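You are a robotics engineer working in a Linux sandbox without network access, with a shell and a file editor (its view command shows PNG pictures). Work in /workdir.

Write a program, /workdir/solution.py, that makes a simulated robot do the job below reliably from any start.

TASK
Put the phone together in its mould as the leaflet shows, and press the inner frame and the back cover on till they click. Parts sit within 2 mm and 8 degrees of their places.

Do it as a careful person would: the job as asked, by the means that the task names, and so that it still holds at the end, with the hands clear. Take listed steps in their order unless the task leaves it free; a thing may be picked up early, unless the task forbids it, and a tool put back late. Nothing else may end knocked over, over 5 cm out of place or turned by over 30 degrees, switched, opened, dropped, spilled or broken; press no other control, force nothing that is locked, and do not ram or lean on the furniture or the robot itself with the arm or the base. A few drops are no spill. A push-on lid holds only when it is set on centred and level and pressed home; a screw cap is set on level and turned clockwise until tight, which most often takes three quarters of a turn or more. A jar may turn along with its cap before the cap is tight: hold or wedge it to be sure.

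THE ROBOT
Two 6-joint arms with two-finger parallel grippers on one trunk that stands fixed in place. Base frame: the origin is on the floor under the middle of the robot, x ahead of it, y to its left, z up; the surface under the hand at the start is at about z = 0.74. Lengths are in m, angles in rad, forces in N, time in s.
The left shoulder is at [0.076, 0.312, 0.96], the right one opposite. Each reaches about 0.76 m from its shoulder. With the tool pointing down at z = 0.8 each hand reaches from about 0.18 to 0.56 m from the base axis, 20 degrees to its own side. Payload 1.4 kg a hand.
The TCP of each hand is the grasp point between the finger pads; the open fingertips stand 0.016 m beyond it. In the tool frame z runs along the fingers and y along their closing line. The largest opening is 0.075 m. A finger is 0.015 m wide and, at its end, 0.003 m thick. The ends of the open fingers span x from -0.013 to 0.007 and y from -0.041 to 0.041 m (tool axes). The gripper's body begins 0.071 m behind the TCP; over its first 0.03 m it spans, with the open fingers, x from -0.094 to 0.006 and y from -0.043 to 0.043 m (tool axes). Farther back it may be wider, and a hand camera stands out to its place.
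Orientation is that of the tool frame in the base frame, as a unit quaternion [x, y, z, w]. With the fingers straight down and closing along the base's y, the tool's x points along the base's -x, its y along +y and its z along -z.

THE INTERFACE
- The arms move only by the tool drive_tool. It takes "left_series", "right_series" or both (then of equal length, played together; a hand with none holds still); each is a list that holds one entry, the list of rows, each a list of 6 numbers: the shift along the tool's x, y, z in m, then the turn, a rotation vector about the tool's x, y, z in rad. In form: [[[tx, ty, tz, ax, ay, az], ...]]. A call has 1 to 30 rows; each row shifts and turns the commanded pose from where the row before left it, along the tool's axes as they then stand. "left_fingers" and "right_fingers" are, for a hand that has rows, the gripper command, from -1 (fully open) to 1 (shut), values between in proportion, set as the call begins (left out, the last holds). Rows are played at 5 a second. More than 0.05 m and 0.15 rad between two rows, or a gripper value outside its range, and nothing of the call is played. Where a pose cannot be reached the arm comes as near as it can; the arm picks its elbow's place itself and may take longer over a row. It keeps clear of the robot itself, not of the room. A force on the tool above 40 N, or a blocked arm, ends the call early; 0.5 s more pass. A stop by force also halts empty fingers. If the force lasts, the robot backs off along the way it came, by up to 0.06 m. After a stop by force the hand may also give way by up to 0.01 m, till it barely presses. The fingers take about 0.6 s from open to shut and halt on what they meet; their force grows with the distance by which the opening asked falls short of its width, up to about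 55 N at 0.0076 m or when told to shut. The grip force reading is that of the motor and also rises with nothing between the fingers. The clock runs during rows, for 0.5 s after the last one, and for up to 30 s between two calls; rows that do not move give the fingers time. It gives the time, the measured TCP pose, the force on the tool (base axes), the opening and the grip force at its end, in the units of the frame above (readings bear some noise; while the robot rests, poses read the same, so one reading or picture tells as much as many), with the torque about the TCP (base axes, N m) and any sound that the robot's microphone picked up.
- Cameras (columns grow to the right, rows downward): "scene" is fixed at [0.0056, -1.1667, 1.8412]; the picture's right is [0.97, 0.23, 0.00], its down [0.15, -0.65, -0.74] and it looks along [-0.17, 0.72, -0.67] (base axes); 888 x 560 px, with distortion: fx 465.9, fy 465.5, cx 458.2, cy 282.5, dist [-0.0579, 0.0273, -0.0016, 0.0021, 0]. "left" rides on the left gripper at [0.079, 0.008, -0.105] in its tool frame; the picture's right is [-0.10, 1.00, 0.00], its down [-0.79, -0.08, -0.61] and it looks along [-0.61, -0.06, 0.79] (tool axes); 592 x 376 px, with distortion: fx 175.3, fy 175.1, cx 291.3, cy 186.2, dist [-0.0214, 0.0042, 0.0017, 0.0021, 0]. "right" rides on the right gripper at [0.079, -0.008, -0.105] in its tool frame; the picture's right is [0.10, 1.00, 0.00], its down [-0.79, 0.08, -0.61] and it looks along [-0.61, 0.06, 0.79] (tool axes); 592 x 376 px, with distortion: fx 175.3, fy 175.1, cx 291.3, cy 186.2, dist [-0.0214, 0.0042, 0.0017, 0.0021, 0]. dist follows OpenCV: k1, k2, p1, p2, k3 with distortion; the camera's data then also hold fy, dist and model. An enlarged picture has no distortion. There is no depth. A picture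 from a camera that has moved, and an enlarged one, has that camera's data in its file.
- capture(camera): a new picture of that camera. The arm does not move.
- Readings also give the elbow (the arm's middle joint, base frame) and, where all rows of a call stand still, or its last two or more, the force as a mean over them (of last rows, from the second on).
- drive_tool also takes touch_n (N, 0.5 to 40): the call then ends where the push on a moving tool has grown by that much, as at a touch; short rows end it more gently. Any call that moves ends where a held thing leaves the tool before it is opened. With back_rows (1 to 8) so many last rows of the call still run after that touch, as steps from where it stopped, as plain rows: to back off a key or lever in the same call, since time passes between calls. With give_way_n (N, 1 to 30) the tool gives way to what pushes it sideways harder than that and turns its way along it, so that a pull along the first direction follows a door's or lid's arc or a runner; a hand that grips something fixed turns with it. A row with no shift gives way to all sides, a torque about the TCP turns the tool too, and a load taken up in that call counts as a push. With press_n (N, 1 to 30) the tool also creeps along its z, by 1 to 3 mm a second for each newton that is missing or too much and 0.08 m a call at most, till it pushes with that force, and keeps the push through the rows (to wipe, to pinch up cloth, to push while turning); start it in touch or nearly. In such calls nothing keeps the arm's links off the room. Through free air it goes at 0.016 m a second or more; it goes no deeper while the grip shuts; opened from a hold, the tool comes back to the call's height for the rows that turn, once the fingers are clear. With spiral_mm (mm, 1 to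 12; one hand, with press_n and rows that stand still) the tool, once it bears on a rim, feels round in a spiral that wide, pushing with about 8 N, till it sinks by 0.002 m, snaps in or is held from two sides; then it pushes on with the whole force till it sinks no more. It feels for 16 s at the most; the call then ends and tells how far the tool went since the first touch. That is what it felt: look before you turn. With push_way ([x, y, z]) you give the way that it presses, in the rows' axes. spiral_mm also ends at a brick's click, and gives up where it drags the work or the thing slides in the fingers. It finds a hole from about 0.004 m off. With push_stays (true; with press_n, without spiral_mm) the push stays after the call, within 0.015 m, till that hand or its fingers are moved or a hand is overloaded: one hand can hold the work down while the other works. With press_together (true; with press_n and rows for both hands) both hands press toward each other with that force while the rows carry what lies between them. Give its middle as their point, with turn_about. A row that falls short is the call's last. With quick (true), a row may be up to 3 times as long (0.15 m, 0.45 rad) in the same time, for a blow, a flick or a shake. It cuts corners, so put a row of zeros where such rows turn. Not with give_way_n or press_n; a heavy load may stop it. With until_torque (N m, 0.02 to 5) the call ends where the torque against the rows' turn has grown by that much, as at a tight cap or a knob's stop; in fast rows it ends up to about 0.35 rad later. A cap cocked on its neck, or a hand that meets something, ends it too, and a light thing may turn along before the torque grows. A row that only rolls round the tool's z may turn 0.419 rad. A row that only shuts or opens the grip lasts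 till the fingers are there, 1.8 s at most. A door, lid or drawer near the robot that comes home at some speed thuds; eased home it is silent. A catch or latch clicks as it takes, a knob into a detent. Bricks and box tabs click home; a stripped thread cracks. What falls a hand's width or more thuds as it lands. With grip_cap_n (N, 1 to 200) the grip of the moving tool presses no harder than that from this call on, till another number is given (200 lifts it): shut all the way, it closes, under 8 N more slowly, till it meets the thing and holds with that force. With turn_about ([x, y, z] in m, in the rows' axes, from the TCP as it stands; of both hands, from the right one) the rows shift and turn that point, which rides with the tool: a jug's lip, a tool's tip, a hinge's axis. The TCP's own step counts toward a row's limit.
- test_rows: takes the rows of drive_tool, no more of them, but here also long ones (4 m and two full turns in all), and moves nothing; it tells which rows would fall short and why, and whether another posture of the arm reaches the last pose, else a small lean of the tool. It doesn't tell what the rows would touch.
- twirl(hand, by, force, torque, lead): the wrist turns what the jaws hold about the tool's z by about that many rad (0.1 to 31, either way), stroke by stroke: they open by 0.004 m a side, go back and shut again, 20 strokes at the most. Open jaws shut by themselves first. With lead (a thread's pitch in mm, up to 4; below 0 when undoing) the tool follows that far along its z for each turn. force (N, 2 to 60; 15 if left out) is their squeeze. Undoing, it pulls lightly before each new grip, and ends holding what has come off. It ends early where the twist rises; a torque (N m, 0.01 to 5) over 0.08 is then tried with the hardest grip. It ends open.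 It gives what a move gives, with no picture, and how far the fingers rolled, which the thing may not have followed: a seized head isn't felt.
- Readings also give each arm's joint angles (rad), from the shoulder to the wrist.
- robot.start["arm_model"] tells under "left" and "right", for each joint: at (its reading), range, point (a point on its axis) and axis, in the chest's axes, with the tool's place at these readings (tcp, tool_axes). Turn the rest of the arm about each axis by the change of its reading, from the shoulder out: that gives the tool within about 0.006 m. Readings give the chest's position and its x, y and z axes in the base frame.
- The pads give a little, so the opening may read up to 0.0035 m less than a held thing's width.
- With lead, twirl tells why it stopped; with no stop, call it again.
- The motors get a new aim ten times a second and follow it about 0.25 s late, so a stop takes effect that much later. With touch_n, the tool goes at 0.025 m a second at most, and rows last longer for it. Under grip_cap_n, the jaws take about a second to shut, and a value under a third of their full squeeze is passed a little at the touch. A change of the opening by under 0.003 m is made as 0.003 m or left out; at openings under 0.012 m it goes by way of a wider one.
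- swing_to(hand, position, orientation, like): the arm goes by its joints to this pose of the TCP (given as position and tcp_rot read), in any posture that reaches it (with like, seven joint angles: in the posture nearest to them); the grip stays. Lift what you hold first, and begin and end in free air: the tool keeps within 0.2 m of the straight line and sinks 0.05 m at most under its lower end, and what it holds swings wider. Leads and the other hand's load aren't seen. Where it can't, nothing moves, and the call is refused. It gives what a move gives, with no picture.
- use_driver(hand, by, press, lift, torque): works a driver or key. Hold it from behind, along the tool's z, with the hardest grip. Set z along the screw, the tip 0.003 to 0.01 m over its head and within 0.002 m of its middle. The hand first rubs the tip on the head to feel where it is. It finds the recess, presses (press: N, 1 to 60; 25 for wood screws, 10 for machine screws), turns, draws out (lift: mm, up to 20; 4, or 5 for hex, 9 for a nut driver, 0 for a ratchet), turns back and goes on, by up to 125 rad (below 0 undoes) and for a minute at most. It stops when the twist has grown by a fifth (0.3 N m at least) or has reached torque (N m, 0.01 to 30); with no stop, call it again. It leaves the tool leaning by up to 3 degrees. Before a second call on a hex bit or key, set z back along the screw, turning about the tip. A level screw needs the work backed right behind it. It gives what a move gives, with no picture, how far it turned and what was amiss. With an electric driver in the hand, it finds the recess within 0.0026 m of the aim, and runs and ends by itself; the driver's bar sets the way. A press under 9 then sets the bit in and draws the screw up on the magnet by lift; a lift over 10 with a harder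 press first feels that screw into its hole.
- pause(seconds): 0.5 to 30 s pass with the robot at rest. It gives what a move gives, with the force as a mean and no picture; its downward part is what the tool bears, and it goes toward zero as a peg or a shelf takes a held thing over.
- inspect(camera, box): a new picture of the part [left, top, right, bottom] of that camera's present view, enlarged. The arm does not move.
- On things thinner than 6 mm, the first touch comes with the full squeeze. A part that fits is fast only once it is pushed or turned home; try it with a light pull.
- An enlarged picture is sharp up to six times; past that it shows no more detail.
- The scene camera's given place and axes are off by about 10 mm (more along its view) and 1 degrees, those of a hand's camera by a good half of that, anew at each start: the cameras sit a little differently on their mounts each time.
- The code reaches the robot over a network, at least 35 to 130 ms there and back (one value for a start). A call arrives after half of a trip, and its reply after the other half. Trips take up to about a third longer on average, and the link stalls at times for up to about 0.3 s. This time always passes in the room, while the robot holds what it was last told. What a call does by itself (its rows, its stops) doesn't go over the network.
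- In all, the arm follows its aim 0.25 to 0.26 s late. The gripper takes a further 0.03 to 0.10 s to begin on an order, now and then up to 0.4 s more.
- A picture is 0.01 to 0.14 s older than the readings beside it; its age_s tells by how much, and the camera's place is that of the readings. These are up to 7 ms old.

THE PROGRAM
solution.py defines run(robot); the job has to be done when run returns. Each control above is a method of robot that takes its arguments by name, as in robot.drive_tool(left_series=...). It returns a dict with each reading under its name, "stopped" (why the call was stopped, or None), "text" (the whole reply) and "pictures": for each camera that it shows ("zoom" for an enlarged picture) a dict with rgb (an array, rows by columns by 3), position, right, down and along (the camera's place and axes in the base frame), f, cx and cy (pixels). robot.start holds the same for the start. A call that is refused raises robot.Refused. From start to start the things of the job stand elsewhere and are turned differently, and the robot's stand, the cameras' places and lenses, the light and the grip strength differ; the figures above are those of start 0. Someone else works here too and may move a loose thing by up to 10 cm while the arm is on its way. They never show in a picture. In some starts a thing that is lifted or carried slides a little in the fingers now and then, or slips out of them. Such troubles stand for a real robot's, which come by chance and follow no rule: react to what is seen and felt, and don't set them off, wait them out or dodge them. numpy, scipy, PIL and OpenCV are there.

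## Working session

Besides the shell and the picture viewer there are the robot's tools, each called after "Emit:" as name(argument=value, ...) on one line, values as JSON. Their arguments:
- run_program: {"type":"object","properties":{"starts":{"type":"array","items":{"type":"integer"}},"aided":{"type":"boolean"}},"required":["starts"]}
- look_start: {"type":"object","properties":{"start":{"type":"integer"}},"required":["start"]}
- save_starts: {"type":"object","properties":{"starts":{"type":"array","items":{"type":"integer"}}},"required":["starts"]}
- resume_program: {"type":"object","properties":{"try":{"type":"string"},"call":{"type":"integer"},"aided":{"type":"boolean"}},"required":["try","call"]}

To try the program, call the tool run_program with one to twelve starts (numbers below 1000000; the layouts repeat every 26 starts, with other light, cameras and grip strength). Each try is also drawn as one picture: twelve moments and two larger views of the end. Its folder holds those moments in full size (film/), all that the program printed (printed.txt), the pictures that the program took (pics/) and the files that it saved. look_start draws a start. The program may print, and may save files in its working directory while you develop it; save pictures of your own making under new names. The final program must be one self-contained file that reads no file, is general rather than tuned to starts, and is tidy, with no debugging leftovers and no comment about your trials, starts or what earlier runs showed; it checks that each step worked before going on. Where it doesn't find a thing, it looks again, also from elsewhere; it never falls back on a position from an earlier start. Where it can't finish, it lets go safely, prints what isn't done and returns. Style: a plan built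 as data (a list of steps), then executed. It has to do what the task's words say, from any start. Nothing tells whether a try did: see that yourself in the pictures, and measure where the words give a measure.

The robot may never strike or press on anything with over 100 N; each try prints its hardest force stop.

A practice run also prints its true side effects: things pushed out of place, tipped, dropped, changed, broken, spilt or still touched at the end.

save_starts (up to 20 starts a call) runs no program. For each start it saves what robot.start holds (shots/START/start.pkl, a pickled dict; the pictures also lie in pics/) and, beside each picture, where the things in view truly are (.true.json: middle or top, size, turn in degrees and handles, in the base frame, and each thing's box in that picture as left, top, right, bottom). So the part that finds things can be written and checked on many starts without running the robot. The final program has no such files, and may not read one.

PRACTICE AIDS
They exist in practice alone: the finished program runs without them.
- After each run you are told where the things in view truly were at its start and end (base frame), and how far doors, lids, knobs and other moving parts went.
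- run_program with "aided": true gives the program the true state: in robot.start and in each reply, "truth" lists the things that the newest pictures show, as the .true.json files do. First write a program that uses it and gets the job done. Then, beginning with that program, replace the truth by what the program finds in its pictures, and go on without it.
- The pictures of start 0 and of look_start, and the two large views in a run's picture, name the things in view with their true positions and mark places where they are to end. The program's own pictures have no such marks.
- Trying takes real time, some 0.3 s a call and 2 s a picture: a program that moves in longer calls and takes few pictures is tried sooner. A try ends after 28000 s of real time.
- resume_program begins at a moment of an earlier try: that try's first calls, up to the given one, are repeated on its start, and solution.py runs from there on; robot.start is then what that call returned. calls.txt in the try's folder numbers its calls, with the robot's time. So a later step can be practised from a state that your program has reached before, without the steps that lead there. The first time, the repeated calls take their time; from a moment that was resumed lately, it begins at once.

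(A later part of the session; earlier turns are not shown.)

Emit:
run_program(starts=[162,171,165,176,175,159,160,156])

```text
start 162: the program ran to its end; ended at 1122 s after 682 calls; force stops 0; side effects: none; picture: runs/049_start162/film.png
truly, at the start (base frame, m): green logic board middle [0.438, -0.065, 0.752], turned -87.0 degrees; yellow charging board middle [0.438, 0.225, 0.752], turned -94.0 degrees; large rear camera middle [0.498, -0.055, 0.753], turned -84.0 degrees; small rear camera middle [0.498, -0.115, 0.753], turned -92.0 degrees; earpiece middle [0.413, -0.12, 0.752], turned -94.0 degrees; loudspeaker middle [0.438, 0.285, 0.752], turned -84.0 degrees; slim battery middle [0.601, 0.085, 0.752], turned -87.0 degrees; dark blue inner frame middle [0.598, 0.233, 0.752], turned -90.0 degrees; orange back cover middle [0.598, -0.063, 0.752], turned -90.0 degrees
truly, at the end (base frame, m): green logic board middle [0.482, 0.04, 0.757], turned -90.0 degrees; yellow charging board middle [0.51, 0.144, 0.758], turned -90.0 degrees; large rear camera middle [0.514, 0.022, 0.758], turned -90.0 degrees; small rear camera middle [0.514, 0.04, 0.758], turned -90.0 degrees; earpiece middle [0.472, 0.018, 0.757], turned -90.0 degrees; loudspeaker middle [0.471, 0.144, 0.758], turned -90.0 degrees; slim battery middle [0.493, 0.093, 0.758], turned -90.0 degrees; dark blue inner frame middle [0.493, 0.085, 0.759], turned -90.0 degrees; orange back cover middle [0.493, 0.085, 0.763], turned -90.0 degrees
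The phone is put together.

start 171: the program ran to its end; ended at 1125 s after 661 calls; force stops 0; side effects: none; picture: runs/049_start171/film.png
truly, at the start (base frame, m): green logic board middle [0.438, -0.115, 0.752], turned -87.0 degrees; yellow charging board middle [0.438, 0.175, 0.752], turned -94.0 degrees; large rear camera middle [0.498, -0.105, 0.753], turned -84.0 degrees; small rear camera middle [0.498, -0.165, 0.753], turned -92.0 degrees; earpiece middle [0.413, -0.17, 0.752], turned -94.0 degrees; loudspeaker middle [0.438, 0.235, 0.752], turned -84.0 degrees; slim battery middle [0.601, 0.035, 0.752], turned -87.0 degrees; dark blue inner frame middle [0.598, 0.183, 0.752], turned -90.0 degrees; orange back cover middle [0.598, -0.113, 0.752], turned -90.0 degrees; stripped phone chassis middle [0.493, 0.035, 0.755], turned -90.0 degrees; aluminium phone mould middle [0.493, 0.035, 0.753], turned -90.0 degrees; blue parts mat middle [0.513, 0.035, 0.745], turned -90.0 degrees
truly, at the end (base frame, m): green logic board middle [0.482, -0.011, 0.757], turned -90.0 degrees; yellow charging board middle [0.509, 0.093, 0.758], turned -90.0 degrees; large rear camera middle [0.513, -0.03, 0.758], turned -90.0 degrees; small rear camera middle [0.513, -0.011, 0.758], turned -90.0 degrees; earpiece middle [0.472, -0.033, 0.757], turned -90.0 degrees; loudspeaker middle [0.471, 0.093, 0.758], turned -90.0 degrees; slim battery middle [0.493, 0.042, 0.758], turned -90.0 degrees; dark blue inner frame middle [0.493, 0.034, 0.759], turned -90.0 degrees; orange back cover middle [0.493, 0.034, 0.763], turned -90.0 degrees
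The phone is put together.

start 165: the program ran to its end; ended at 956 s after 619 calls; force stops 0; side effects: none; picture: runs/049_start165/film.png
truly, at the start (base frame, m): green logic board middle [0.438, -0.165, 0.752], turned -87.0 degrees; yellow charging board middle [0.438, 0.125, 0.752], turned -94.0 degrees; large rear camera middle [0.498, -0.155, 0.753], turned -84.0 degrees; small rear camera middle [0.498, -0.215, 0.753], turned -92.0 degrees; earpiece middle [0.413, -0.22, 0.752], turned -94.0 degrees; loudspeaker middle [0.438, 0.185, 0.752], turned -84.0 degrees; slim battery middle [0.601, -0.015, 0.752], turned -87.0 degrees; dark blue inner frame middle [0.598, 0.133, 0.752], turned -90.0 degrees; orange back cover middle [0.598, -0.163, 0.752], turned -90.0 degrees
truly, at the end (base frame, m): green logic board middle [0.482, -0.06, 0.757], turned -90.0 degrees; yellow charging board middle [0.509, 0.044, 0.758], turned -90.0 degrees; large rear camera middle [0.514, -0.079, 0.758], turned -90.0 degrees; small rear camera middle [0.514, -0.06, 0.758], turned -90.0 degrees; earpiece middle [0.472, -0.083, 0.757], turned -89.0 degrees; loudspeaker middle [0.471, 0.044, 0.758], turned -89.0 degrees; slim battery middle [0.493, -0.007, 0.758], turned -90.0 degrees; dark blue inner frame middle [0.493, -0.015, 0.759], turned -90.0 degrees; orange back cover middle [0.493, -0.015, 0.763], turned -90.0 degrees
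Trouble: the earpiece is not where it was
The phone is put together.

start 176: the program ran to its end; ended at 1057 s after 633 calls; force stops 0; side effects: none; picture: runs/049_start176/film.png
truly, at the start (base frame, m): green logic board middle [0.438, -0.115, 0.752], turned -87.0 degrees; yellow charging board middle [0.438, 0.175, 0.752], turned -94.0 degrees; large rear camera middle [0.498, -0.105, 0.753], turned -84.0 degrees; earpiece middle [0.413, -0.17, 0.752], turned -94.0 degrees; loudspeaker middle [0.438, 0.235, 0.752], turned -84.0 degrees; slim battery middle [0.601, 0.035, 0.752], turned -87.0 degrees; dark blue inner frame middle [0.598, 0.183, 0.752], turned -90.0 degrees; orange back cover middle [0.598, -0.113, 0.752], turned -90.0 degrees
truly, at the end (base frame, m): green logic board middle [0.482, -0.01, 0.757], turned -90.0 degrees; yellow charging board middle [0.509, 0.094, 0.758], turned -90.0 degrees; large rear camera middle [0.514, -0.029, 0.758], turned -90.0 degrees; earpiece middle [0.472, -0.033, 0.757], turned -90.0 degrees; loudspeaker middle [0.471, 0.094, 0.758], turned -90.0 degrees; slim battery middle [0.49, 0.043, 0.759], turned -89.0 degrees; dark blue inner frame middle [0.493, 0.035, 0.759], turned -90.0 degrees; orange back cover middle [0.493, 0.035, 0.763], turned -90.0 degrees
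The phone is put together.

start 175: the program ran to its end; ended at 1261 s after 892 calls; force stops 0; side effects: none; picture: runs/049_start175/film.png
truly, at the start (base frame, m): green logic board middle [0.438, -0.015, 0.752], turned -87.0 degrees; yellow charging board middle [0.438, 0.275, 0.752], turned -94.0 degrees; large rear camera middle [0.498, -0.005, 0.753], turned -84.0 degrees; earpiece middle [0.413, -0.07, 0.752], turned -94.0 degrees; loudspeaker middle [0.438, 0.335, 0.752], turned -84.0 degrees; slim battery middle [0.601, 0.135, 0.752], turned -87.0 degrees; dark blue inner frame middle [0.598, 0.283, 0.752], turned -90.0 degrees; orange back cover middle [0.598, -0.013, 0.752], turned -90.0 degrees
truly, at the end (base frame, m): green logic board middle [0.482, 0.09, 0.757], turned -90.0 degrees; yellow charging board middle [0.51, 0.194, 0.758], turned -90.0 degrees; large rear camera middle [0.514, 0.072, 0.758], turned -90.0 degrees; earpiece middle [0.472, 0.068, 0.757], turned -91.0 degrees; loudspeaker middle [0.438, 0.335, 0.752], turned -84.0 degrees; slim battery middle [0.601, 0.135, 0.752], turned -87.0 degrees; dark blue inner frame middle [0.598, 0.283, 0.752], turned -90.0 degrees; orange back cover middle [0.598, -0.013, 0.752], turned -90.0 degrees; stripped phone chassis middle [0.493, 0.135, 0.755], turned -90.0 degrees; aluminium phone mould middle [0.493, 0.135, 0.753], turned -90.0 degrees
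Trouble: the fingers have a poor hold on the logic board
Trouble: the fingers did not shut on the selfie camera
Trouble: the fingers did not shut on the selfie camera
Trouble: the selfie camera was not found
Trouble: the fingers did not shut on the selfie camera
Trouble: the selfie camera is not where it was
Trouble: the fingers did not shut on the selfie camera
Trouble: the fingers did not shut on the selfie camera
Trouble: the selfie camera was not found
Trouble: the fingers did not shut on the selfie camera
Not done: lay the selfie camera in; lay the motor in; lay the loudspeaker in; lay the battery in; check the parts at the camera end; check the other parts; nudge the loudspeaker clear of the frame's corner; lay the inner frame on; press the inner frame on; lay the back cover on; press the back cover on; take the hands away

start 159: the program ran to its end; ended at 835 s after 566 calls; force stops 0; side effects: none; picture: runs/049_start159/film.png
truly, at the start (base frame, m): green logic board middle [0.497, 0.193, 0.752], turned -42.0 degrees; yellow charging board middle [0.292, 0.398, 0.752], turned -49.0 degrees; earpiece middle [0.518, 0.136, 0.752], turned -49.0 degrees; loudspeaker middle [0.25, 0.441, 0.752], turned -39.0 degrees; vibration motor middle [0.334, 0.441, 0.752], turned -47.0 degrees; slim battery middle [0.506, 0.414, 0.752], turned -42.0 degrees; dark blue inner frame middle [0.4, 0.517, 0.752], turned -45.0 degrees; orange back cover middle [0.609, 0.308, 0.752], turned -45.0 degrees; stripped phone chassis middle [0.43, 0.338, 0.755], turned -45.0 degrees; aluminium phone mould middle [0.43, 0.338, 0.753], turned -45.0 degrees; blue parts mat middle [0.444, 0.352, 0.745], turned -45.0 degrees; phone leaflet middle [0.71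, 0.491, 0.873], turned -52.0 degrees
truly, at the end (base frame, m): green logic board middle [0.454, 0.299, 0.757], turned -45.0 degrees; yellow charging board middle [0.4, 0.392, 0.758], turned -45.0 degrees; earpiece middle [0.463, 0.276, 0.757], turned -45.0 degrees; loudspeaker middle [0.374, 0.365, 0.758], turned -45.0 degrees; vibration motor middle [0.385, 0.377, 0.757], turned -49.0 degrees; slim battery middle [0.425, 0.344, 0.758], turned -45.0 degrees; dark blue inner frame middle [0.43, 0.338, 0.759], turned -45.0 degrees; orange back cover middle [0.43, 0.338, 0.763], turned -45.0 degrees; stripped phone chassis middle [0.43, 0.338, 0.755], turned -45.0 degrees; aluminium phone mould middle [0.43, 0.338, 0.753], turned -45.0 degrees; blue parts mat middle [0.444, 0.352, 0.745], turned -45.0 degrees
The phone is put together.

start 160: the program ran to its end; ended at 907 s after 582 calls; force stops 0; side effects: none; picture: runs/049_start160/film.png
truly, at the start (base frame, m): green logic board middle [0.338, -0.215, 0.752], turned -87.0 degrees; yellow charging board middle [0.338, 0.075, 0.752], turned -94.0 degrees; large rear camera middle [0.398, -0.205, 0.753], turned -84.0 degrees; small rear camera middle [0.398, -0.265, 0.753], turned -92.0 degrees; earpiece middle [0.313, -0.27, 0.752], turned -94.0 degrees; loudspeaker middle [0.338, 0.135, 0.752], turned -84.0 degrees; vibration motor middle [0.398, 0.075, 0.752], turned -92.0 degrees; slim battery middle [0.501, -0.065, 0.752], turned -87.0 degrees; dark blue inner frame middle [0.498, 0.083, 0.752], turned -90.0 degrees; orange back cover middle [0.498, -0.213, 0.752], turned -90.0 degrees; stripped phone chassis middle [0.393, -0.065, 0.755], turned -90.0 degrees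; aluminium phone mould middle [0.393, -0.065, 0.753], turned -90.0 degrees; blue parts mat middle [0.413, -0.065, 0.745], turned -90.0 degrees
truly, at the end (base frame, m): green logic board middle [0.383, -0.111, 0.757], turned -90.0 degrees; yellow charging board middle [0.41, -0.007, 0.758], turned -90.0 degrees; large rear camera middle [0.414, -0.129, 0.758], turned -90.0 degrees; small rear camera middle [0.415, -0.111, 0.758], turned -90.0 degrees; loudspeaker middle [0.372, -0.007, 0.758], turned -90.0 degrees; vibration motor middle [0.389, -0.006, 0.757], turned -92.0 degrees; slim battery middle [0.394, -0.057, 0.758], turned -90.0 degrees; dark blue inner frame middle [0.394, -0.066, 0.759], turned -90.0 degrees; orange back cover middle [0.394, -0.066, 0.763], turned -90.0 degrees
The phone is put together.

start 156: the program ran to its end; ended at 976 s after 627 calls; force stops 0; side effects: none; picture: runs/049_start156/film.png
truly, at the start (base frame, m): green logic board middle [0.388, -0.065, 0.752], turned -87.0 degrees; yellow charging board middle [0.388, 0.225, 0.752], turned -94.0 degrees; large rear camera middle [0.448, -0.055, 0.753], turned -84.0 degrees; small rear camera middle [0.448, -0.115, 0.753], turned -92.0 degrees; earpiece middle [0.363, -0.12, 0.752], turned -94.0 degrees; loudspeaker middle [0.388, 0.285, 0.752], turned -84.0 degrees; slim battery middle [0.551, 0.085, 0.752], turned -87.0 degrees; dark blue inner frame middle [0.548, 0.233, 0.752], turned -90.0 degrees; orange back cover middle [0.548, -0.063, 0.752], turned -90.0 degrees; stripped phone chassis middle [0.443, 0.085, 0.755], turned -90.0 degrees; aluminium phone mould middle [0.443, 0.085, 0.753], turned -90.0 degrees; blue parts mat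 middle [0.463, 0.085, 0.745], turned -90.0 degrees; phone leaflet middle [0.743, -0.023, 0.873], turned -82.0 degrees
truly, at the end (base frame, m): green logic board middle [0.432, 0.039, 0.757], turned -90.0 degrees; yellow charging board middle [0.459, 0.143, 0.758], turned -90.0 degrees; large rear camera middle [0.464, 0.021, 0.758], turned -90.0 degrees; small rear camera middle [0.464, 0.039, 0.758], turned -90.0 degrees; earpiece middle [0.422, 0.017, 0.757], turned -90.0 degrees; loudspeaker middle [0.422, 0.143, 0.758], turned -90.0 degrees; slim battery middle [0.443, 0.092, 0.758], turned -90.0 degrees; dark blue inner frame middle [0.443, 0.084, 0.759], turned -90.0 degrees; orange back cover middle [0.443, 0.084, 0.763], turned -90.0 degrees; red phone middle [0.651, -0.56, 0.807], turned -90.0 degrees
The phone is put together.
```

```bash
cd /workdir; awk '/STATE battery/{f=1} f' runs/049_start176/log.txt | cut -c1-230 | head -75
```

```text
STATE battery 407
PICK battery left spot [-0.00 -5.60 0.45 0.00 0.00 90.00] roll/pitch [  0. -33.] elbows (0.86 1.64) cost 15.03 cpu 15.83 c 407
  L82l t672 c410 tip [ 4.7 86.  21.2] d [ 3.3 -0.4  1.4] all 0.83/118 mat 1.00/24 mou 0.86/102 bat 0.88/190 [0.03 88.17 -3.20 0.00 0.00 3.16] 
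  AIM left c 411
  L83l t678 c415 tip [-0.1 86.6  4.3] d [0.5 0.1 0.1] all 0.68/89 !mat 0.33/5 mou 0.74/86 bat 0.82/178 [0.05 88.20 -3.20 0.00 0.00 3.14] 
  L84l t708 c427 tip [ 0.8 86.9  1.7] d [ 0.7 -0.2 -0.4] !all 0.56/73 !all 0.56/73 all 0.56/73 !mat 0.43/6 mou 0.70/82 bat 0.80/172 [0.08 88.23 -3.20 0.00 0.00 3.12] 
  HOPS 11 first [-0.7 -0.4 -0.9] rms [0.5 0.9 1.8] bias [-0.1 -0.1 -0.2  0.  -0.1 -0. ]
  CLOSED at [-0.16 -0.63 0.60 -0.10 0.00 -0.21] opening 68.80 of 70 kick [ 0.  -0.1 -0. ]
  L85l t711 c431 tip [ 0.7 86.9  2. ] d [-0.2  0.1  0.3] !all 0.56/90 !all 0.56/90 all 0.57/91 !mat 0.14/6 mou 0.74/86 bat 0.82/166 [0.77 88.28 -2.96 -0.05 -0.33 2.99] 
     held 0.99/98 68.80 [-0.12 0.01 0.02 -0.02 -0.08 -0.02] to seat [8.90 108.21 -4.96 -0.05 -0.33 2.90]
  IN HAND [-0.16 0.18 0.68 0.23 -0.06 -0.08]
  L86l t718 c435 tip [ -9.7 -22.2  17.3] d [-0.9  0.3 -2.1] mou 0.82/312 mat 0.72/33 
     held 1.00/99 68.80 [-0.10 0.01 -0.01 -0.02 -0.06 -0.02] to seat [-1.60 -0.92 10.34 -0.53 0.33 0.12]
  AIM left c 436
  L87l t724 c440 tip [ -9.3 -23.2  11.5] d [ 0.7 -0.7 -0.4] mou 0.79/263 mat 1.00/48 
     held 1.00/99 68.80 [-0.11 0.01 0.00 -0.02 -0.07 -0.02] to seat [-1.14 -1.83 4.55 -0.59 0.33 -0.12]
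  L88l t743 c448 tip [ -8.7 -21.    9.1] d [-0.4  0.8  0.4] mou 0.73/216 !mat 0.00/0 
     held 1.00/99 68.80 [-0.12 0.01 0.01 -0.02 -0.08 -0.02] to seat [-0.59 0.49 2.14 0.11 -0.03 0.16]
  L89l t746 c451 tip [ -8.5 -22.2   9.3] d [-0.1 -0.3 -0.2] mou 0.76/226 !mat 0.02/1 
     held 0.99/98 68.80 [-0.12 0.01 0.01 -0.02 -0.01 -0.02] to seat [-0.51 -0.80 2.37 -0.13 0.04 -0.09]
  L90l t756 c456 tip [ -7.5 -20.9   9.7] d [-0.7  0.5  0.2] mou 0.83/265 !mat 0.00/0 
     held 1.00/99 68.80 [-0.12 0.01 0.02 -0.02 0.01 -0.02] to seat [0.44 0.47 2.75 -0.01 -0.25 -0.17]
  HOPS 11 first [-1.9 -1.1 -1.5] rms [0.6 0.8 0.7] bias [-0.  -0.2 -0.  -0.4  0.  -0. ]
  RELEASE battery [0.44 0.47 2.75 -0.01 -0.25 -0.17] spare 8 c 456
     kick [-0.6  0.2 -0.2]
  L91l t760 c460 tip [ -7.2 -20.8  19.7] d [ 0.6 -0.1  0.2] mou 0.75/279 !mat 0.44/22 bat 0.99/98 [-7.74 -19.76 2.67 0.49 0.22 0.48] 
  L92l t763 c463 tip [52.2 17.1 23.4] d [-0.8  0.9  0.2] !mou 0.60/266 mou 0.60/266 mat 1.00/50 bat 1.00/99 [-7.73 -19.70 2.60 0.04 0.12 0.22] 
  OFFSET battery [-0.06 -0.09 0.60 0.04 0.12 0.01] sd z 0.15 c 463
STATE check 463
  L93l t767 c466 tip [ 59.9 -16.4  48.4] d [-0.8 -1.2  0.6] mou 0.63/270 !mat 0.00/0 
     check logic board 1.00/116 [-0.67 -0.42 0.00 0.15 -0.11 -0.22]
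     check large camera 0.52/44 [-0.53 -0.58 -0.00 0.01 -0.02 -0.14]
STATE large camera 466
  L94l t770 c469 tip [71.4 11.8 30.2] d [ 0.7 -0.9 -0.3] mou 0.70/235 !mat 0.21/24 lar 0.94/79 [63.46 1.61 1.91 0.46 -1.47 -0.07] 
  L95l t773 c472 tip [10.3 46.6 27.5] d [-0.2  1.3  0.4] mou 0.77/284 !mat 0.17/10 lar 0.87/73 [63.24 1.35 2.28 -0.11 -1.08 0.05] 
  OFFSET large camera [-0.53 -0.41 0.28 -0.12 -1.08 -0.30] sd z 0.22 c 472
     check small camera 0.75/60 [-0.32 -0.26 -0.00 0.02 -0.02 0.00]
     check earpiece 1.00/50 [-0.70 -0.50 -0.00 0.03 -0.05 0.02]
     check selfie camera 0.79/60 [-0.33 -0.22 -0.00 0.01 -0.02 0.16]
STATE check 472
  L96l t776 c475 tip [-40.4 -16.4  44.1] d [0.8 0.  0.7] mou 0.64/266 !mat 1.00/5 
     check charging board 0.78/42 [-0.51 -0.08 -0.00 -0.02 0.02 1.22]
     check motor 0.91/58 [-0.70 -0.39 -0.00 -0.04 0.01 0.00]
     check loudspeaker 1.00/60 [-0.26 -0.34 0.00 0.03 -0.04 0.01]
     check battery 0.98/88 [0.24 0.17 0.01 -0.01 -0.13 0.07]
STATE nudge 475
  L97l t779 c478 tip [-48.1 -21.6  33.5] d [ 0.1  0.  -0. ] mou 0.70/253 !mat 0.00/0 lou 1.00/60 [-58.64 -41.77 1.78 -0.51 -0.04 0.37] 
  L98l t782 c481 tip [ 10.6 -56.1  32.3] d [-0.7  0.8 -0.6] mou 0.76/340 !mat 0.60/12 lou 1.00/60 [-58.75 -41.84 2.10 -0.32 0.16 0.41] 
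  OFFSET loudspeaker [-0.28 -0.28 0.10 -0.32 0.16 0.05] sd z 0.22 c 481
  L99l t788 c484 tip [-51.9 -42.8  20.3] d [-0.6  0.2  0. ] mou 0.72/248 mat 0.75/39 
  AIM left c 485
  L100l t794 c488 tip [-52.6 -42.9  11.9] d [-0.1  0.5  0.2] mou 0.70/227 mat 0.79/38 
  L101l t797 c490 tip [-51.5 -41.6  10. ] d [-0.3 -0.2  0. ] mou 0.69/224 mat 0.89/42 
  HOPS 2 first [-0.8 -1.6 -1.4] rms [0.6 0.5 0.9] bias [-0.  -0.1 -0.  -0.1 -0.  -0. ]
  PUSH clicks 0 calls 3 tip [-43.8 -29.2  16.5]
  L102l t808 c498 tip [-44.6 -30.6  18.3] d [ 0.3 -0.5 -0.1] mou 0.75/329 mat 1.00/30 lou 1.00/60 [-57.79 -40.58 1.93 -0.30 -0.23 0.26] 
  L103l t811 c501 tip [-11.6 -92.3  18. ] d [-1.4  0.3 -0.4] mou 0.77/314 !mat 0.35/30 lou 1.00/60 [-57.81 -40.58 1.99 -0.52 -0.09 0.31] 
  OFFSET loudspeaker [0.63 0.75 -0.01 -0.52 -0.08 -0.07] sd z 0.18 c 501
STATE inner frame 501
PICK inner frame left spot [-45.00 0.00 0.80 0.00 0.00 180.00] roll/pitch [-4. -0.] elbows (0.81 1.44) cost 16.87 cpu 10.33 c 501
  L104l t831 c505 tip [-187.5   86.9   22.3] d [5.7 1.  3.3] all 0.99/261 mat 1.00/154 mou 0.94/16 rul 1.00/16 inn 0.99/264 [-148.02 84.60 -3.20 0.00 0.00 0.00] 
  AIM left c 506
  L105l t837 c510 tip [-192.8   85.2    3. ] d [-0.2  1.1  1.5] all 0.93/224 mat 0.90/117 inn 0.99/247 [-147.99 84.58 -3.20 0.00 0.00 0.01] 
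  L106l t859 c519 tip [-193.5   86.5   -2.8] d [-0.7  1.7  1.5] all 0.91/208 mat 0.90/111 inn 0.94/220 [-147.96 84.55 -3.20 0.00 0.00 -0.00] 
  L107l t862 c522 tip [-193.7   81.7   -6.8] d [-0.5 -2.2 -2.1] !all 0.05/47 !mat 0.11/28 all 0.77/175 mat 0.99/125 inn 0.95/218 [-147.83 84.59 -3.20 0.00 0.00 0.21] 
  L108l t867 c525 tip [-192.3   85.9   -4.2] d [0.4 0.9 0.8] all 0.86/196 mat 0.91/113 inn 0.96/232 [-147.75 84.55 -3.20 0.00 0.00 0.22] 
  L109l t870 c528 tip [-192.3   83.6   -5.2] d [ 0.3 -0.4 -0.5] all 0.93/212 mat 0.95/118 inn 0.95/230 [-147.71 84.55 -3.20 0.00 0.00 0.27] 
  HOPS 11 first [ 0.4 -0.5  2.3] rms [0.5 1.2 1. ] bias [-0.   0.1 -0.1 -0.2 -0.   0. ]
  CLOSED at [-0.40 0.76 -0.45 0.07 0.11 -0.27] opening 67.20 of 68 kick [-0.2  1.4  1.1]
  L110l t874 c532 tip [-192.2   84.7   -4.3] d [ 0.3 -0.3 -0.1] mat 1.00/125 mat 1.00/126 inn 0.97/221 [-147.64 84.66 -3.21 0.12 -0.13 0.28] 
     held 1.00/117 67.20 [0.00 0.01 0.00 0.01 0.03 -0.01] to seat [-147.18 105.08 -6.71 0.12 -0.13 -0.10]
  IN HAND [-0.45 -0.22 0.59 0.02 0.06 -0.28]
  L111l t880 c536 tip [-47.7 -19.9  16.2] d [-3.2  0.3 -2.3] mou 1.00/102 mat 0.86/74 
     held 1.00/118 67.20 [-0.04 0.01 -0.08 0.01 -0.05 -0.00] to seat [-3.35 -0.04 13.48 -0.58 0.29 0.45]
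  AIM left c 537
```

```bash
cd /workdir; awk '/STATE selfie/{f=1} f' runs/049_start175/log.txt | cut -c1-250 | head -70
```

```text
STATE selfie camera 319
PICK selfie camera left spot [0.00 0.00 0.28 0.00 0.00 90.00] roll/pitch [  0. -21.] elbows (0.87 1.40) cost 10.93 cpu 2.29 c 319
  L62l t516 c323 tip [202.6 -60.4  11.4] d [ 0.5 -0.9 -0.9] !all 0.55/204 !all 0.53/182 !all 0.55/203 !all 0.53/184 all 0.53/185 !mat 0.31/36 mou 0.80/165 rul 0.74/25 !sel 0.71/54 [204.80 -61.31 -3.50 -0.05 0.14 0.95] sel 0.89/68 [204.74 -61.91 -3.20
  AIM left c 324
  L63l t524 c328 tip [204.6 -59.4   3.7] d [0.1 0.1 0.2] !all 0.61/202 !all 0.59/178 all 0.60/199 !mat 0.14/19 mou 0.84/160 rul 0.90/28 sel 0.84/64 [204.76 -61.96 -3.20 0.00 0.00 0.32] 
  L64l t536 c334 tip [204.9 -59.3  -0.5] d [ 0.5 -0.3  0.4] !all 0.57/185 !all 0.54/160 all 0.62/202 !mat 0.20/22 mou 0.84/158 rul 0.87/27 sel 0.76/58 [204.76 -61.90 -3.20 0.00 0.00 0.29] 
  HOPS 5 first [-0.2 -0.5 -0.1] rms [0.7 0.5 0.9] bias [-0.  -0.2  0.2 -0.3  0.   0.1]
  CLOSED at [-0.32 -0.17 -0.11 0.14 0.07 0.18] opening 0.30 of 8 kick [0.7 0.8 1.9]
TROUBLE the fingers did not shut on the selfie camera c 335
STATE selfie camera 336
acquire right [-2.09 2.22 -9.37 0.41 -0.04 -0.05] [505.35 140.97 752.22 0.00 0.00 -87.79] c 344
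  L65r t562 c350 tip [215.6 -82.2 153.2] d [-2.5  5.5  2. ] all 0.67/463 mat 0.65/292 !mou 0.06/70 ++rul 1.00/89 
cand selfie camera ((0.37 88.92 -66.58 -2.08 2.73) (0.35 254.00 -43.38 -5.38 -45.47) (0.34 207.56 -64.00 -1.78 -17.56))
  L66l t574 c358 tip [-16.1 -45.7 150. ] d [0.2 1.4 1.2] all 0.65/617 mat 1.00/345 !mou 0.15/131 +++-+rul 1.00/63 
  L67l t578 c364 tip [-141.9  -40.1  148.2] d [ 1.7 -0.5 -0.3] all 0.63/692 mat 1.00/414 !mou 0.03/105 +-+-+rul 1.00/89 
  L68l t582 c370 tip [ 94.7 -63.  149.8] d [-2.6  1.9  0. ] all 0.72/597 mat 1.00/283 !mou 0.35/121 +++rul 1.00/37 
cand selfie camera ((0.63 194.83 109.04 -6.50 2.94) (0.52 31.25 -68.78 4.99 1.46) (0.48 11.96 -66.01 -6.91 2.04))
TROUBLE the selfie camera is not where it was c 373
  L69l t590 c373 tip [191.2  96.5  28.8] d [1.1 0.3 1.3] !all 0.60/110 mat 0.86/56 mat 0.95/62 - 
TROUBLE the selfie camera is not where it was c 376
  L70l t594 c376 tip [ 35.7 -63.1  34.9] d [ 0.6 -2.6 -0.7] mou 0.77/617 !mat 0.00/0 !sel 0.50/38 [29.94 -70.43 3.87 0.62 -0.43 0.34] !sel 0.47/36 [29.86 -70.73 4.59 -0.03 -0.70 -0.04] 
  L71l t598 c382 tip [-185.  -125.7  150.8] d [0.8 2.3 0.8] all 0.66/565 mat 0.99/416 !mou 0.25/104 +---rul 1.00/89 
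  L72l t602 c388 tip [ -19.6 -123.8  149. ] d [-2.2  0.5 -0.6] all 0.70/689 mat 1.00/383 !mou 0.04/105 -+++-rul 0.92/82 
  L73r t612 c395 tip [ 208.5 -116.2  150.6] d [0.7 1.8 0.5] all 0.78/499 mat 1.00/360 !mou 0.08/56 +-rul 0.99/88 
cand selfie camera ((0.54 5.34 -63.78 -7.49 1.66) (0.52 12.01 -63.72 -7.82 1.93) (0.45 36.70 -66.14 -2.89 11.72))
TROUBLE the selfie camera is not where it was c 399
  L74l t624 c399 tip [ 11.  -57.7  27.9] d [ 0.7 -1.5  0.3] mou 0.80/605 !mat 0.00/0 !sel 0.37/28 [7.33 -65.17 -11.43 -0.41 1.80 1.17] !sel 0.37/28 [7.32 -65.20 -11.33 -0.45 1.67 0.92] 
TROUBLE the selfie camera is not where it was c 401
  L75l t624 c401 tip [ 11.  -57.7  27.9] d [ 0.  0. -0.] mou 0.79/605 !mat 0.00/0 !sel 0.38/29 [12.56 -65.54 -10.15 0.64 0.90 0.93] !sel 0.41/31 [10.97 -67.13 -4.42 3.41 -1.23 1.94] 
  L76l t629 c407 tip [118.7 -12.9 147. ] d [-0.5  1.6  0.8] all 0.74/433 mat 0.96/218 !mou 0.09/50 ++- 
  L77l t633 c413 tip [-24.4   1.4 150.5] d [ 1.6 -0.6  0.7] !all 0.60/573 !all 0.61/355 all 0.60/572 mat 1.00/303 !mou 0.04/76 +---rul 1.00/26 
  L78l t638 c419 tip [-184.9   14.6  152.6] d [1.  0.1 0.9] !all 0.48/385 !all 0.55/304 !all 0.47/373 all 0.61/337 !mat 0.17/84 mou 0.91/267 --- 
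cand selfie camera ((0.57 194.02 108.06 -5.44 2.53) (0.51 -0.19 64.96 6.33 3.05) (0.47 85.92 23.69 -7.48 1.35))
  L79l t647 c422 tip [-2.3 64.6 30.7] d [-2.4  0.6 -0.6] !all 0.58/205 !all 0.55/149 all 0.57/203 mat 0.91/95 !mou 0.07/48 +!sel 0.72/55 [-0.07 64.82 3.99 0.51 0.71 3.17] sel 0.72/55 [-0.08 64.79 4.02 0.49 0.75 3.21] 
  L80l t652 c425 tip [66.4 65.5 31.4] d [-0.5  0.2 -1.1] all 0.68/303 mat 0.86/118 !mou 0.08/33 ++!sel 0.66/50 [0.65 66.73 1.94 1.50 -0.52 2.90] sel 0.61/46 [0.66 76.48 4.54 0.50 0.93 2.55] 
PICK selfie camera left spot [0.00 0.00 0.28 0.00 0.00 90.00] roll/pitch [ -0. -24.] elbows (0.93 1.47) cost 11.18 cpu 3.32 c 425
  L81l t659 c429 tip [ 3.2 75.  15.8] d [ 2.2 -1.7 -0.1] !all 0.41/132 !all 0.60/132 !all 0.36/116 all 0.60/132 !mat 0.00/0 mou 0.89/134 -!sel 0.32/24 [0.73 76.23 4.79 0.38 0.87 2.47] sel 0.64/49 [0.84 73.41 4.11 0.75 0.75 2.71] 
  AIM left c 430
  L82l t666 c434 tip [ 0.6 75.3  8.6] d [ 0.2 -0.4 -0. ] all 0.68/134 !mat 0.00/0 mou 0.95/136 !sel 0.29/22 [0.63 73.51 4.10 0.82 0.73 2.28] sel 0.64/49 [-0.21 72.72 4.03 0.75 0.61 2.85] 
  L83l t684 c442 tip [-1.1 77.   7.8] d [-0.7  0.2  0.2] all 0.76/148 !mat 0.00/0 mou 0.94/133 !sel 0.63/48 [-0.22 72.77 3.96 0.73 0.52 2.85] sel 0.67/51 [0.60 72.88 3.91 0.77 0.54 2.53] 
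  L84l t687 c445 tip [-0.2 77.   7.4] d [ 0.3 -0.2 -0.1] all 0.76/149 !mat 0.00/0 mou 0.94/132 !sel 0.55/42 [0.61 73.04 3.78 0.83 0.42 2.58] sel 0.63/48 [1.67 72.87 3.93 0.73 0.55 3.07] 
  L85l t691 c448 tip [ 0.6 77.   6.8] d [-1.6  0.4 -0.3] !all 0.45/123 !all 0.17/95 all 0.76/149 !mat 0.00/0 mou 0.95/135 !sel 0.67/51 [1.99 73.18 3.71 0.87 0.22 2.09] sel 0.66/50 [2.04 72.95 3.88 0.77 0.36 2.20] 
  L86l t697 c452 tip [ 2.6 75.3  6.1] d [ 1.8 -0.5  0.3] !all 0.28/110 !all 0.14/92 all 0.77/150 !mat 0.00/0 mou 0.95/136 !sel 0.64/49 [2.04 72.93 3.84 0.78 0.23 2.22] sel 0.66/50 [2.05 72.85 3.86 0.79 0.23 2.29] 
  L87l t701 c455 tip [ 1.5 75.9  7.2] d [ 0.1 -0.   0.1] all 0.79/155 !mat 0.00/0 mou 0.95/135 !sel 0.64/49 [1.98 73.00 3.83 0.82 0.16 2.29] sel 0.63/48 [1.96 73.07 3.84 0.80 0.15 2.18] 
  HOPS 12 first [-0.3 -1.  -2.6] rms [0.8 1.  1.2] bias [-0.  -0.  -0.2  0.2  0.   0.1]
  CLOSED at [-0.36 0.38 0.20 0.23 -0.16 -0.14] opening 0.00 of 8 kick [ 1.6 -0.6  0.9]
TROUBLE the fingers did not shut on the selfie camera c 456
STATE selfie camera 457
  L88l t713 c465 tip [-24.9  -6.8 150.8] d [-1.4  1.5  0.5] all 0.62/616 mat 1.00/313 !mou 0.03/102 +--+rul 1.00/33 
cand selfie camera ((0.51 -2.38 64.49 7.13 2.62) (0.50 -25.23 90.19 -2.66 2.01) (0.47 6.30 93.25 -4.64 2.59))
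TROUBLE the selfie camera is not where it was c 468
  L89l t718 c468 tip [-1.  61.3 31. ] d [ 1.3 -1.6 -0.4] !all 0.52/176 !all 0.43/112 !all 0.50/169 all 0.59/151 !mat 0.08/32 mou 0.66/127 -!sel 0.57/43 [-3.10 65.72 8.18 -6.98 -0.45 3.10] !sel 0.53/40 [-2.93 66.64 7.24 -6.59 0.06 3.48] 
TROUBLE the selfie camera is not where it was c 471
  L90l t722 c471 tip [-26.7  89.   32. ] d [-0.7  0.4  0.9] !all 0.53/219 !all 0.56/126 !all 0.55/225 !all 0.54/122 all 0.56/229 mat 0.98/131 mou 0.94/109 -+ 
  L91l t727 c477 tip [-18.3 -46.6 147.9] d [-0.7  1.1 -0.5] all 0.64/605 mat 1.00/347 !mou 0.04/84 +++-+rul 1.00/64 
  L92l t730 c483 tip [-140.5  -36.8  150.8] d [ 1.4  0.6 -0.2] all 0.66/733 mat 0.98/412 !mou 0.04/89 +++-+rul 1.00/89 
  L93l t735 c489 tip [ 97.2 -64.9 150.7] d [-1.8  0.3 -0.3] all 0.71/586 mat 1.00/282 !mou 0.07/87 +++rul 1.00/37 
cand selfie camera ((0.63 194.47 108.43 -5.88 2.77) (0.50 -0.59 69.95 -2.26 2.80) (0.50 22.15 -68.65 3.86 1.05))
TROUBLE the selfie camera is not where it was c 492
  L94l t743 c492 tip [185.1  96.6  29. ] d [-0.7  0.8  0.1] !all 0.48/89 mat 0.90/60 mat 0.96/64 - 
TROUBLE the selfie camera is not where it was c 495
  L95l t747 c495 tip [-0.2 67.6 31.9] d [ 1.9 -2.   2.2] !all 0.57/188 all 0.67/162 mat 1.00/105 mou 0.83/119 -!sel 0.62/10 [-1.87 70.19 -2.63 -0.02 -0.31 2.80] !sel 0.62/10 [-1.90 70.16 -2.59 -0.02 -0.20 2.80] 
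  L96l t752 c501 tip [-188.3 -125.1  152.1] d [-0.3  3.4 -0.5] all 0.70/594 mat 0.93/394 mou 0.68/168 +---rul 1.00/89 
  L97l t756 c507 tip [ -17.3 -125.4  148.6] d [-1.5 -0.5 -0.3] all 0.68/673 mat 1.00/382 !mou 0.04/92 -++-+rul 0.92/82 
  L98r t765 c514 tip [ 207.2 -115.1  147.1] d [-0.3 -0.4 -0.1] all 0.79/508 mat 1.00/360 !mou 0.30/73 +-rul 0.99/88 
cand selfie camera ((0.53 5.14 -63.94 -7.08 1.77) (0.52 11.90 -63.67 -7.81 2.14) (0.46 3.35 -68.03 -0.61 -17.38))
TROUBLE the selfie camera is not where it was c 518
  L99l t778 c518 tip [ 12.1 -58.5  30.8] d [ 1.1 -0.5 -0.5] mou 0.81/616 !mat 0.00/0 !sel 0.32/24 [2.97 -64.96 -9.73 -0.18 0.04 1.01] !sel 0.37/28 [5.82 -65.19 -9.07 -0.23 0.52 0.35] 
TROUBLE the selfie camera is not where it was c 520
  L100l t778 c520 tip [ 12.2 -58.4  30.8] d [0.1 0.  0. ] mou 0.81/621 !mat 0.00/0 !sel 0.37/28 [10.50 -65.60 -6.51 2.82 -1.26 2.46] !sel 0.39/30 [10.08 -66.32 -4.53 3.48 -0.64 1.90] 
```

```bash
cd /workdir && wc -l src/*.py && cat src/00_head.py
```

```text
   73 src/00_head.py
  360 src/10_edges.py
  202 src/20_models.py
  143 src/30_kin.py
  210 src/40_arm.py
  377 src/50_bench.py
  398 src/60_job.py
  365 src/90_dev.py
 2128 total
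"""Puts the phone together in its mould, in the order of the leaflet.

The arms' readings are too coarse for pockets with 0.3 mm of play, so every pose that matters is
measured by fitting edge models of the mould, the parts and the fingers to hand camera pictures.
Lengths are in mm and angles in rad. The work frame has x along the mat and z up; its origin is
over the mat's middle, level with the top of the mould's plate.
"""
import functools
import itertools
from dataclasses import dataclass, replace

import cv2
import numpy as np
from scipy.ndimage import gaussian_filter1d
from scipy.spatial import ConvexHull
from scipy.spatial.transform import Rotation

DEG = np.pi / 180
DICE = np.random.default_rng(0)


# ---------------------------------------------------------------- poses as 4 x 4 matrices

def pose(shift=(0, 0, 0), turn=(0, 0, 0)):
    T = np.eye(4)
    T[:3, :3] = cv2.Rodrigues(np.array(turn, float))[0]
    T[:3, 3] = shift
    return T


def flat(x, y, z, yaw=0.0):
    return pose((x, y, z), (0, 0, yaw))


def from_axes(axes, origin):
    u, _, vt = np.linalg.svd(np.array(axes, float).T)
    T = np.eye(4)
    T[:3, :3], T[:3, 3] = u @ vt, origin
    return T


def inv(T):
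    S = np.eye(4)
    S[:3, :3] = T[:3, :3].T
    S[:3, 3] = -T[:3, :3].T @ T[:3, 3]
    return S


def carry(T, points):
    return np.asarray(points, float) @ T[:3, :3].T + T[:3, 3]


def twist(T):
    """The shift and the rotation vector of a pose."""
    return np.r_[T[:3, 3], Rotation.from_matrix(T[:3, :3]).as_rotvec()]


def yaw_of(T):
    return np.arctan2(T[1, 0], T[0, 0])


def wrap(angle, period=2 * np.pi):
    return (angle + period / 2) % period - period / 2


def unit(v):
    return v / np.maximum(np.linalg.norm(v, axis=-1, keepdims=True), 1e-9)


def about(T, point, turn):
    """The pose T, turned by a rotation vector about a point."""
    return pose(point) @ pose(turn=turn) @ pose(-np.asarray(point, float)) @ T
```

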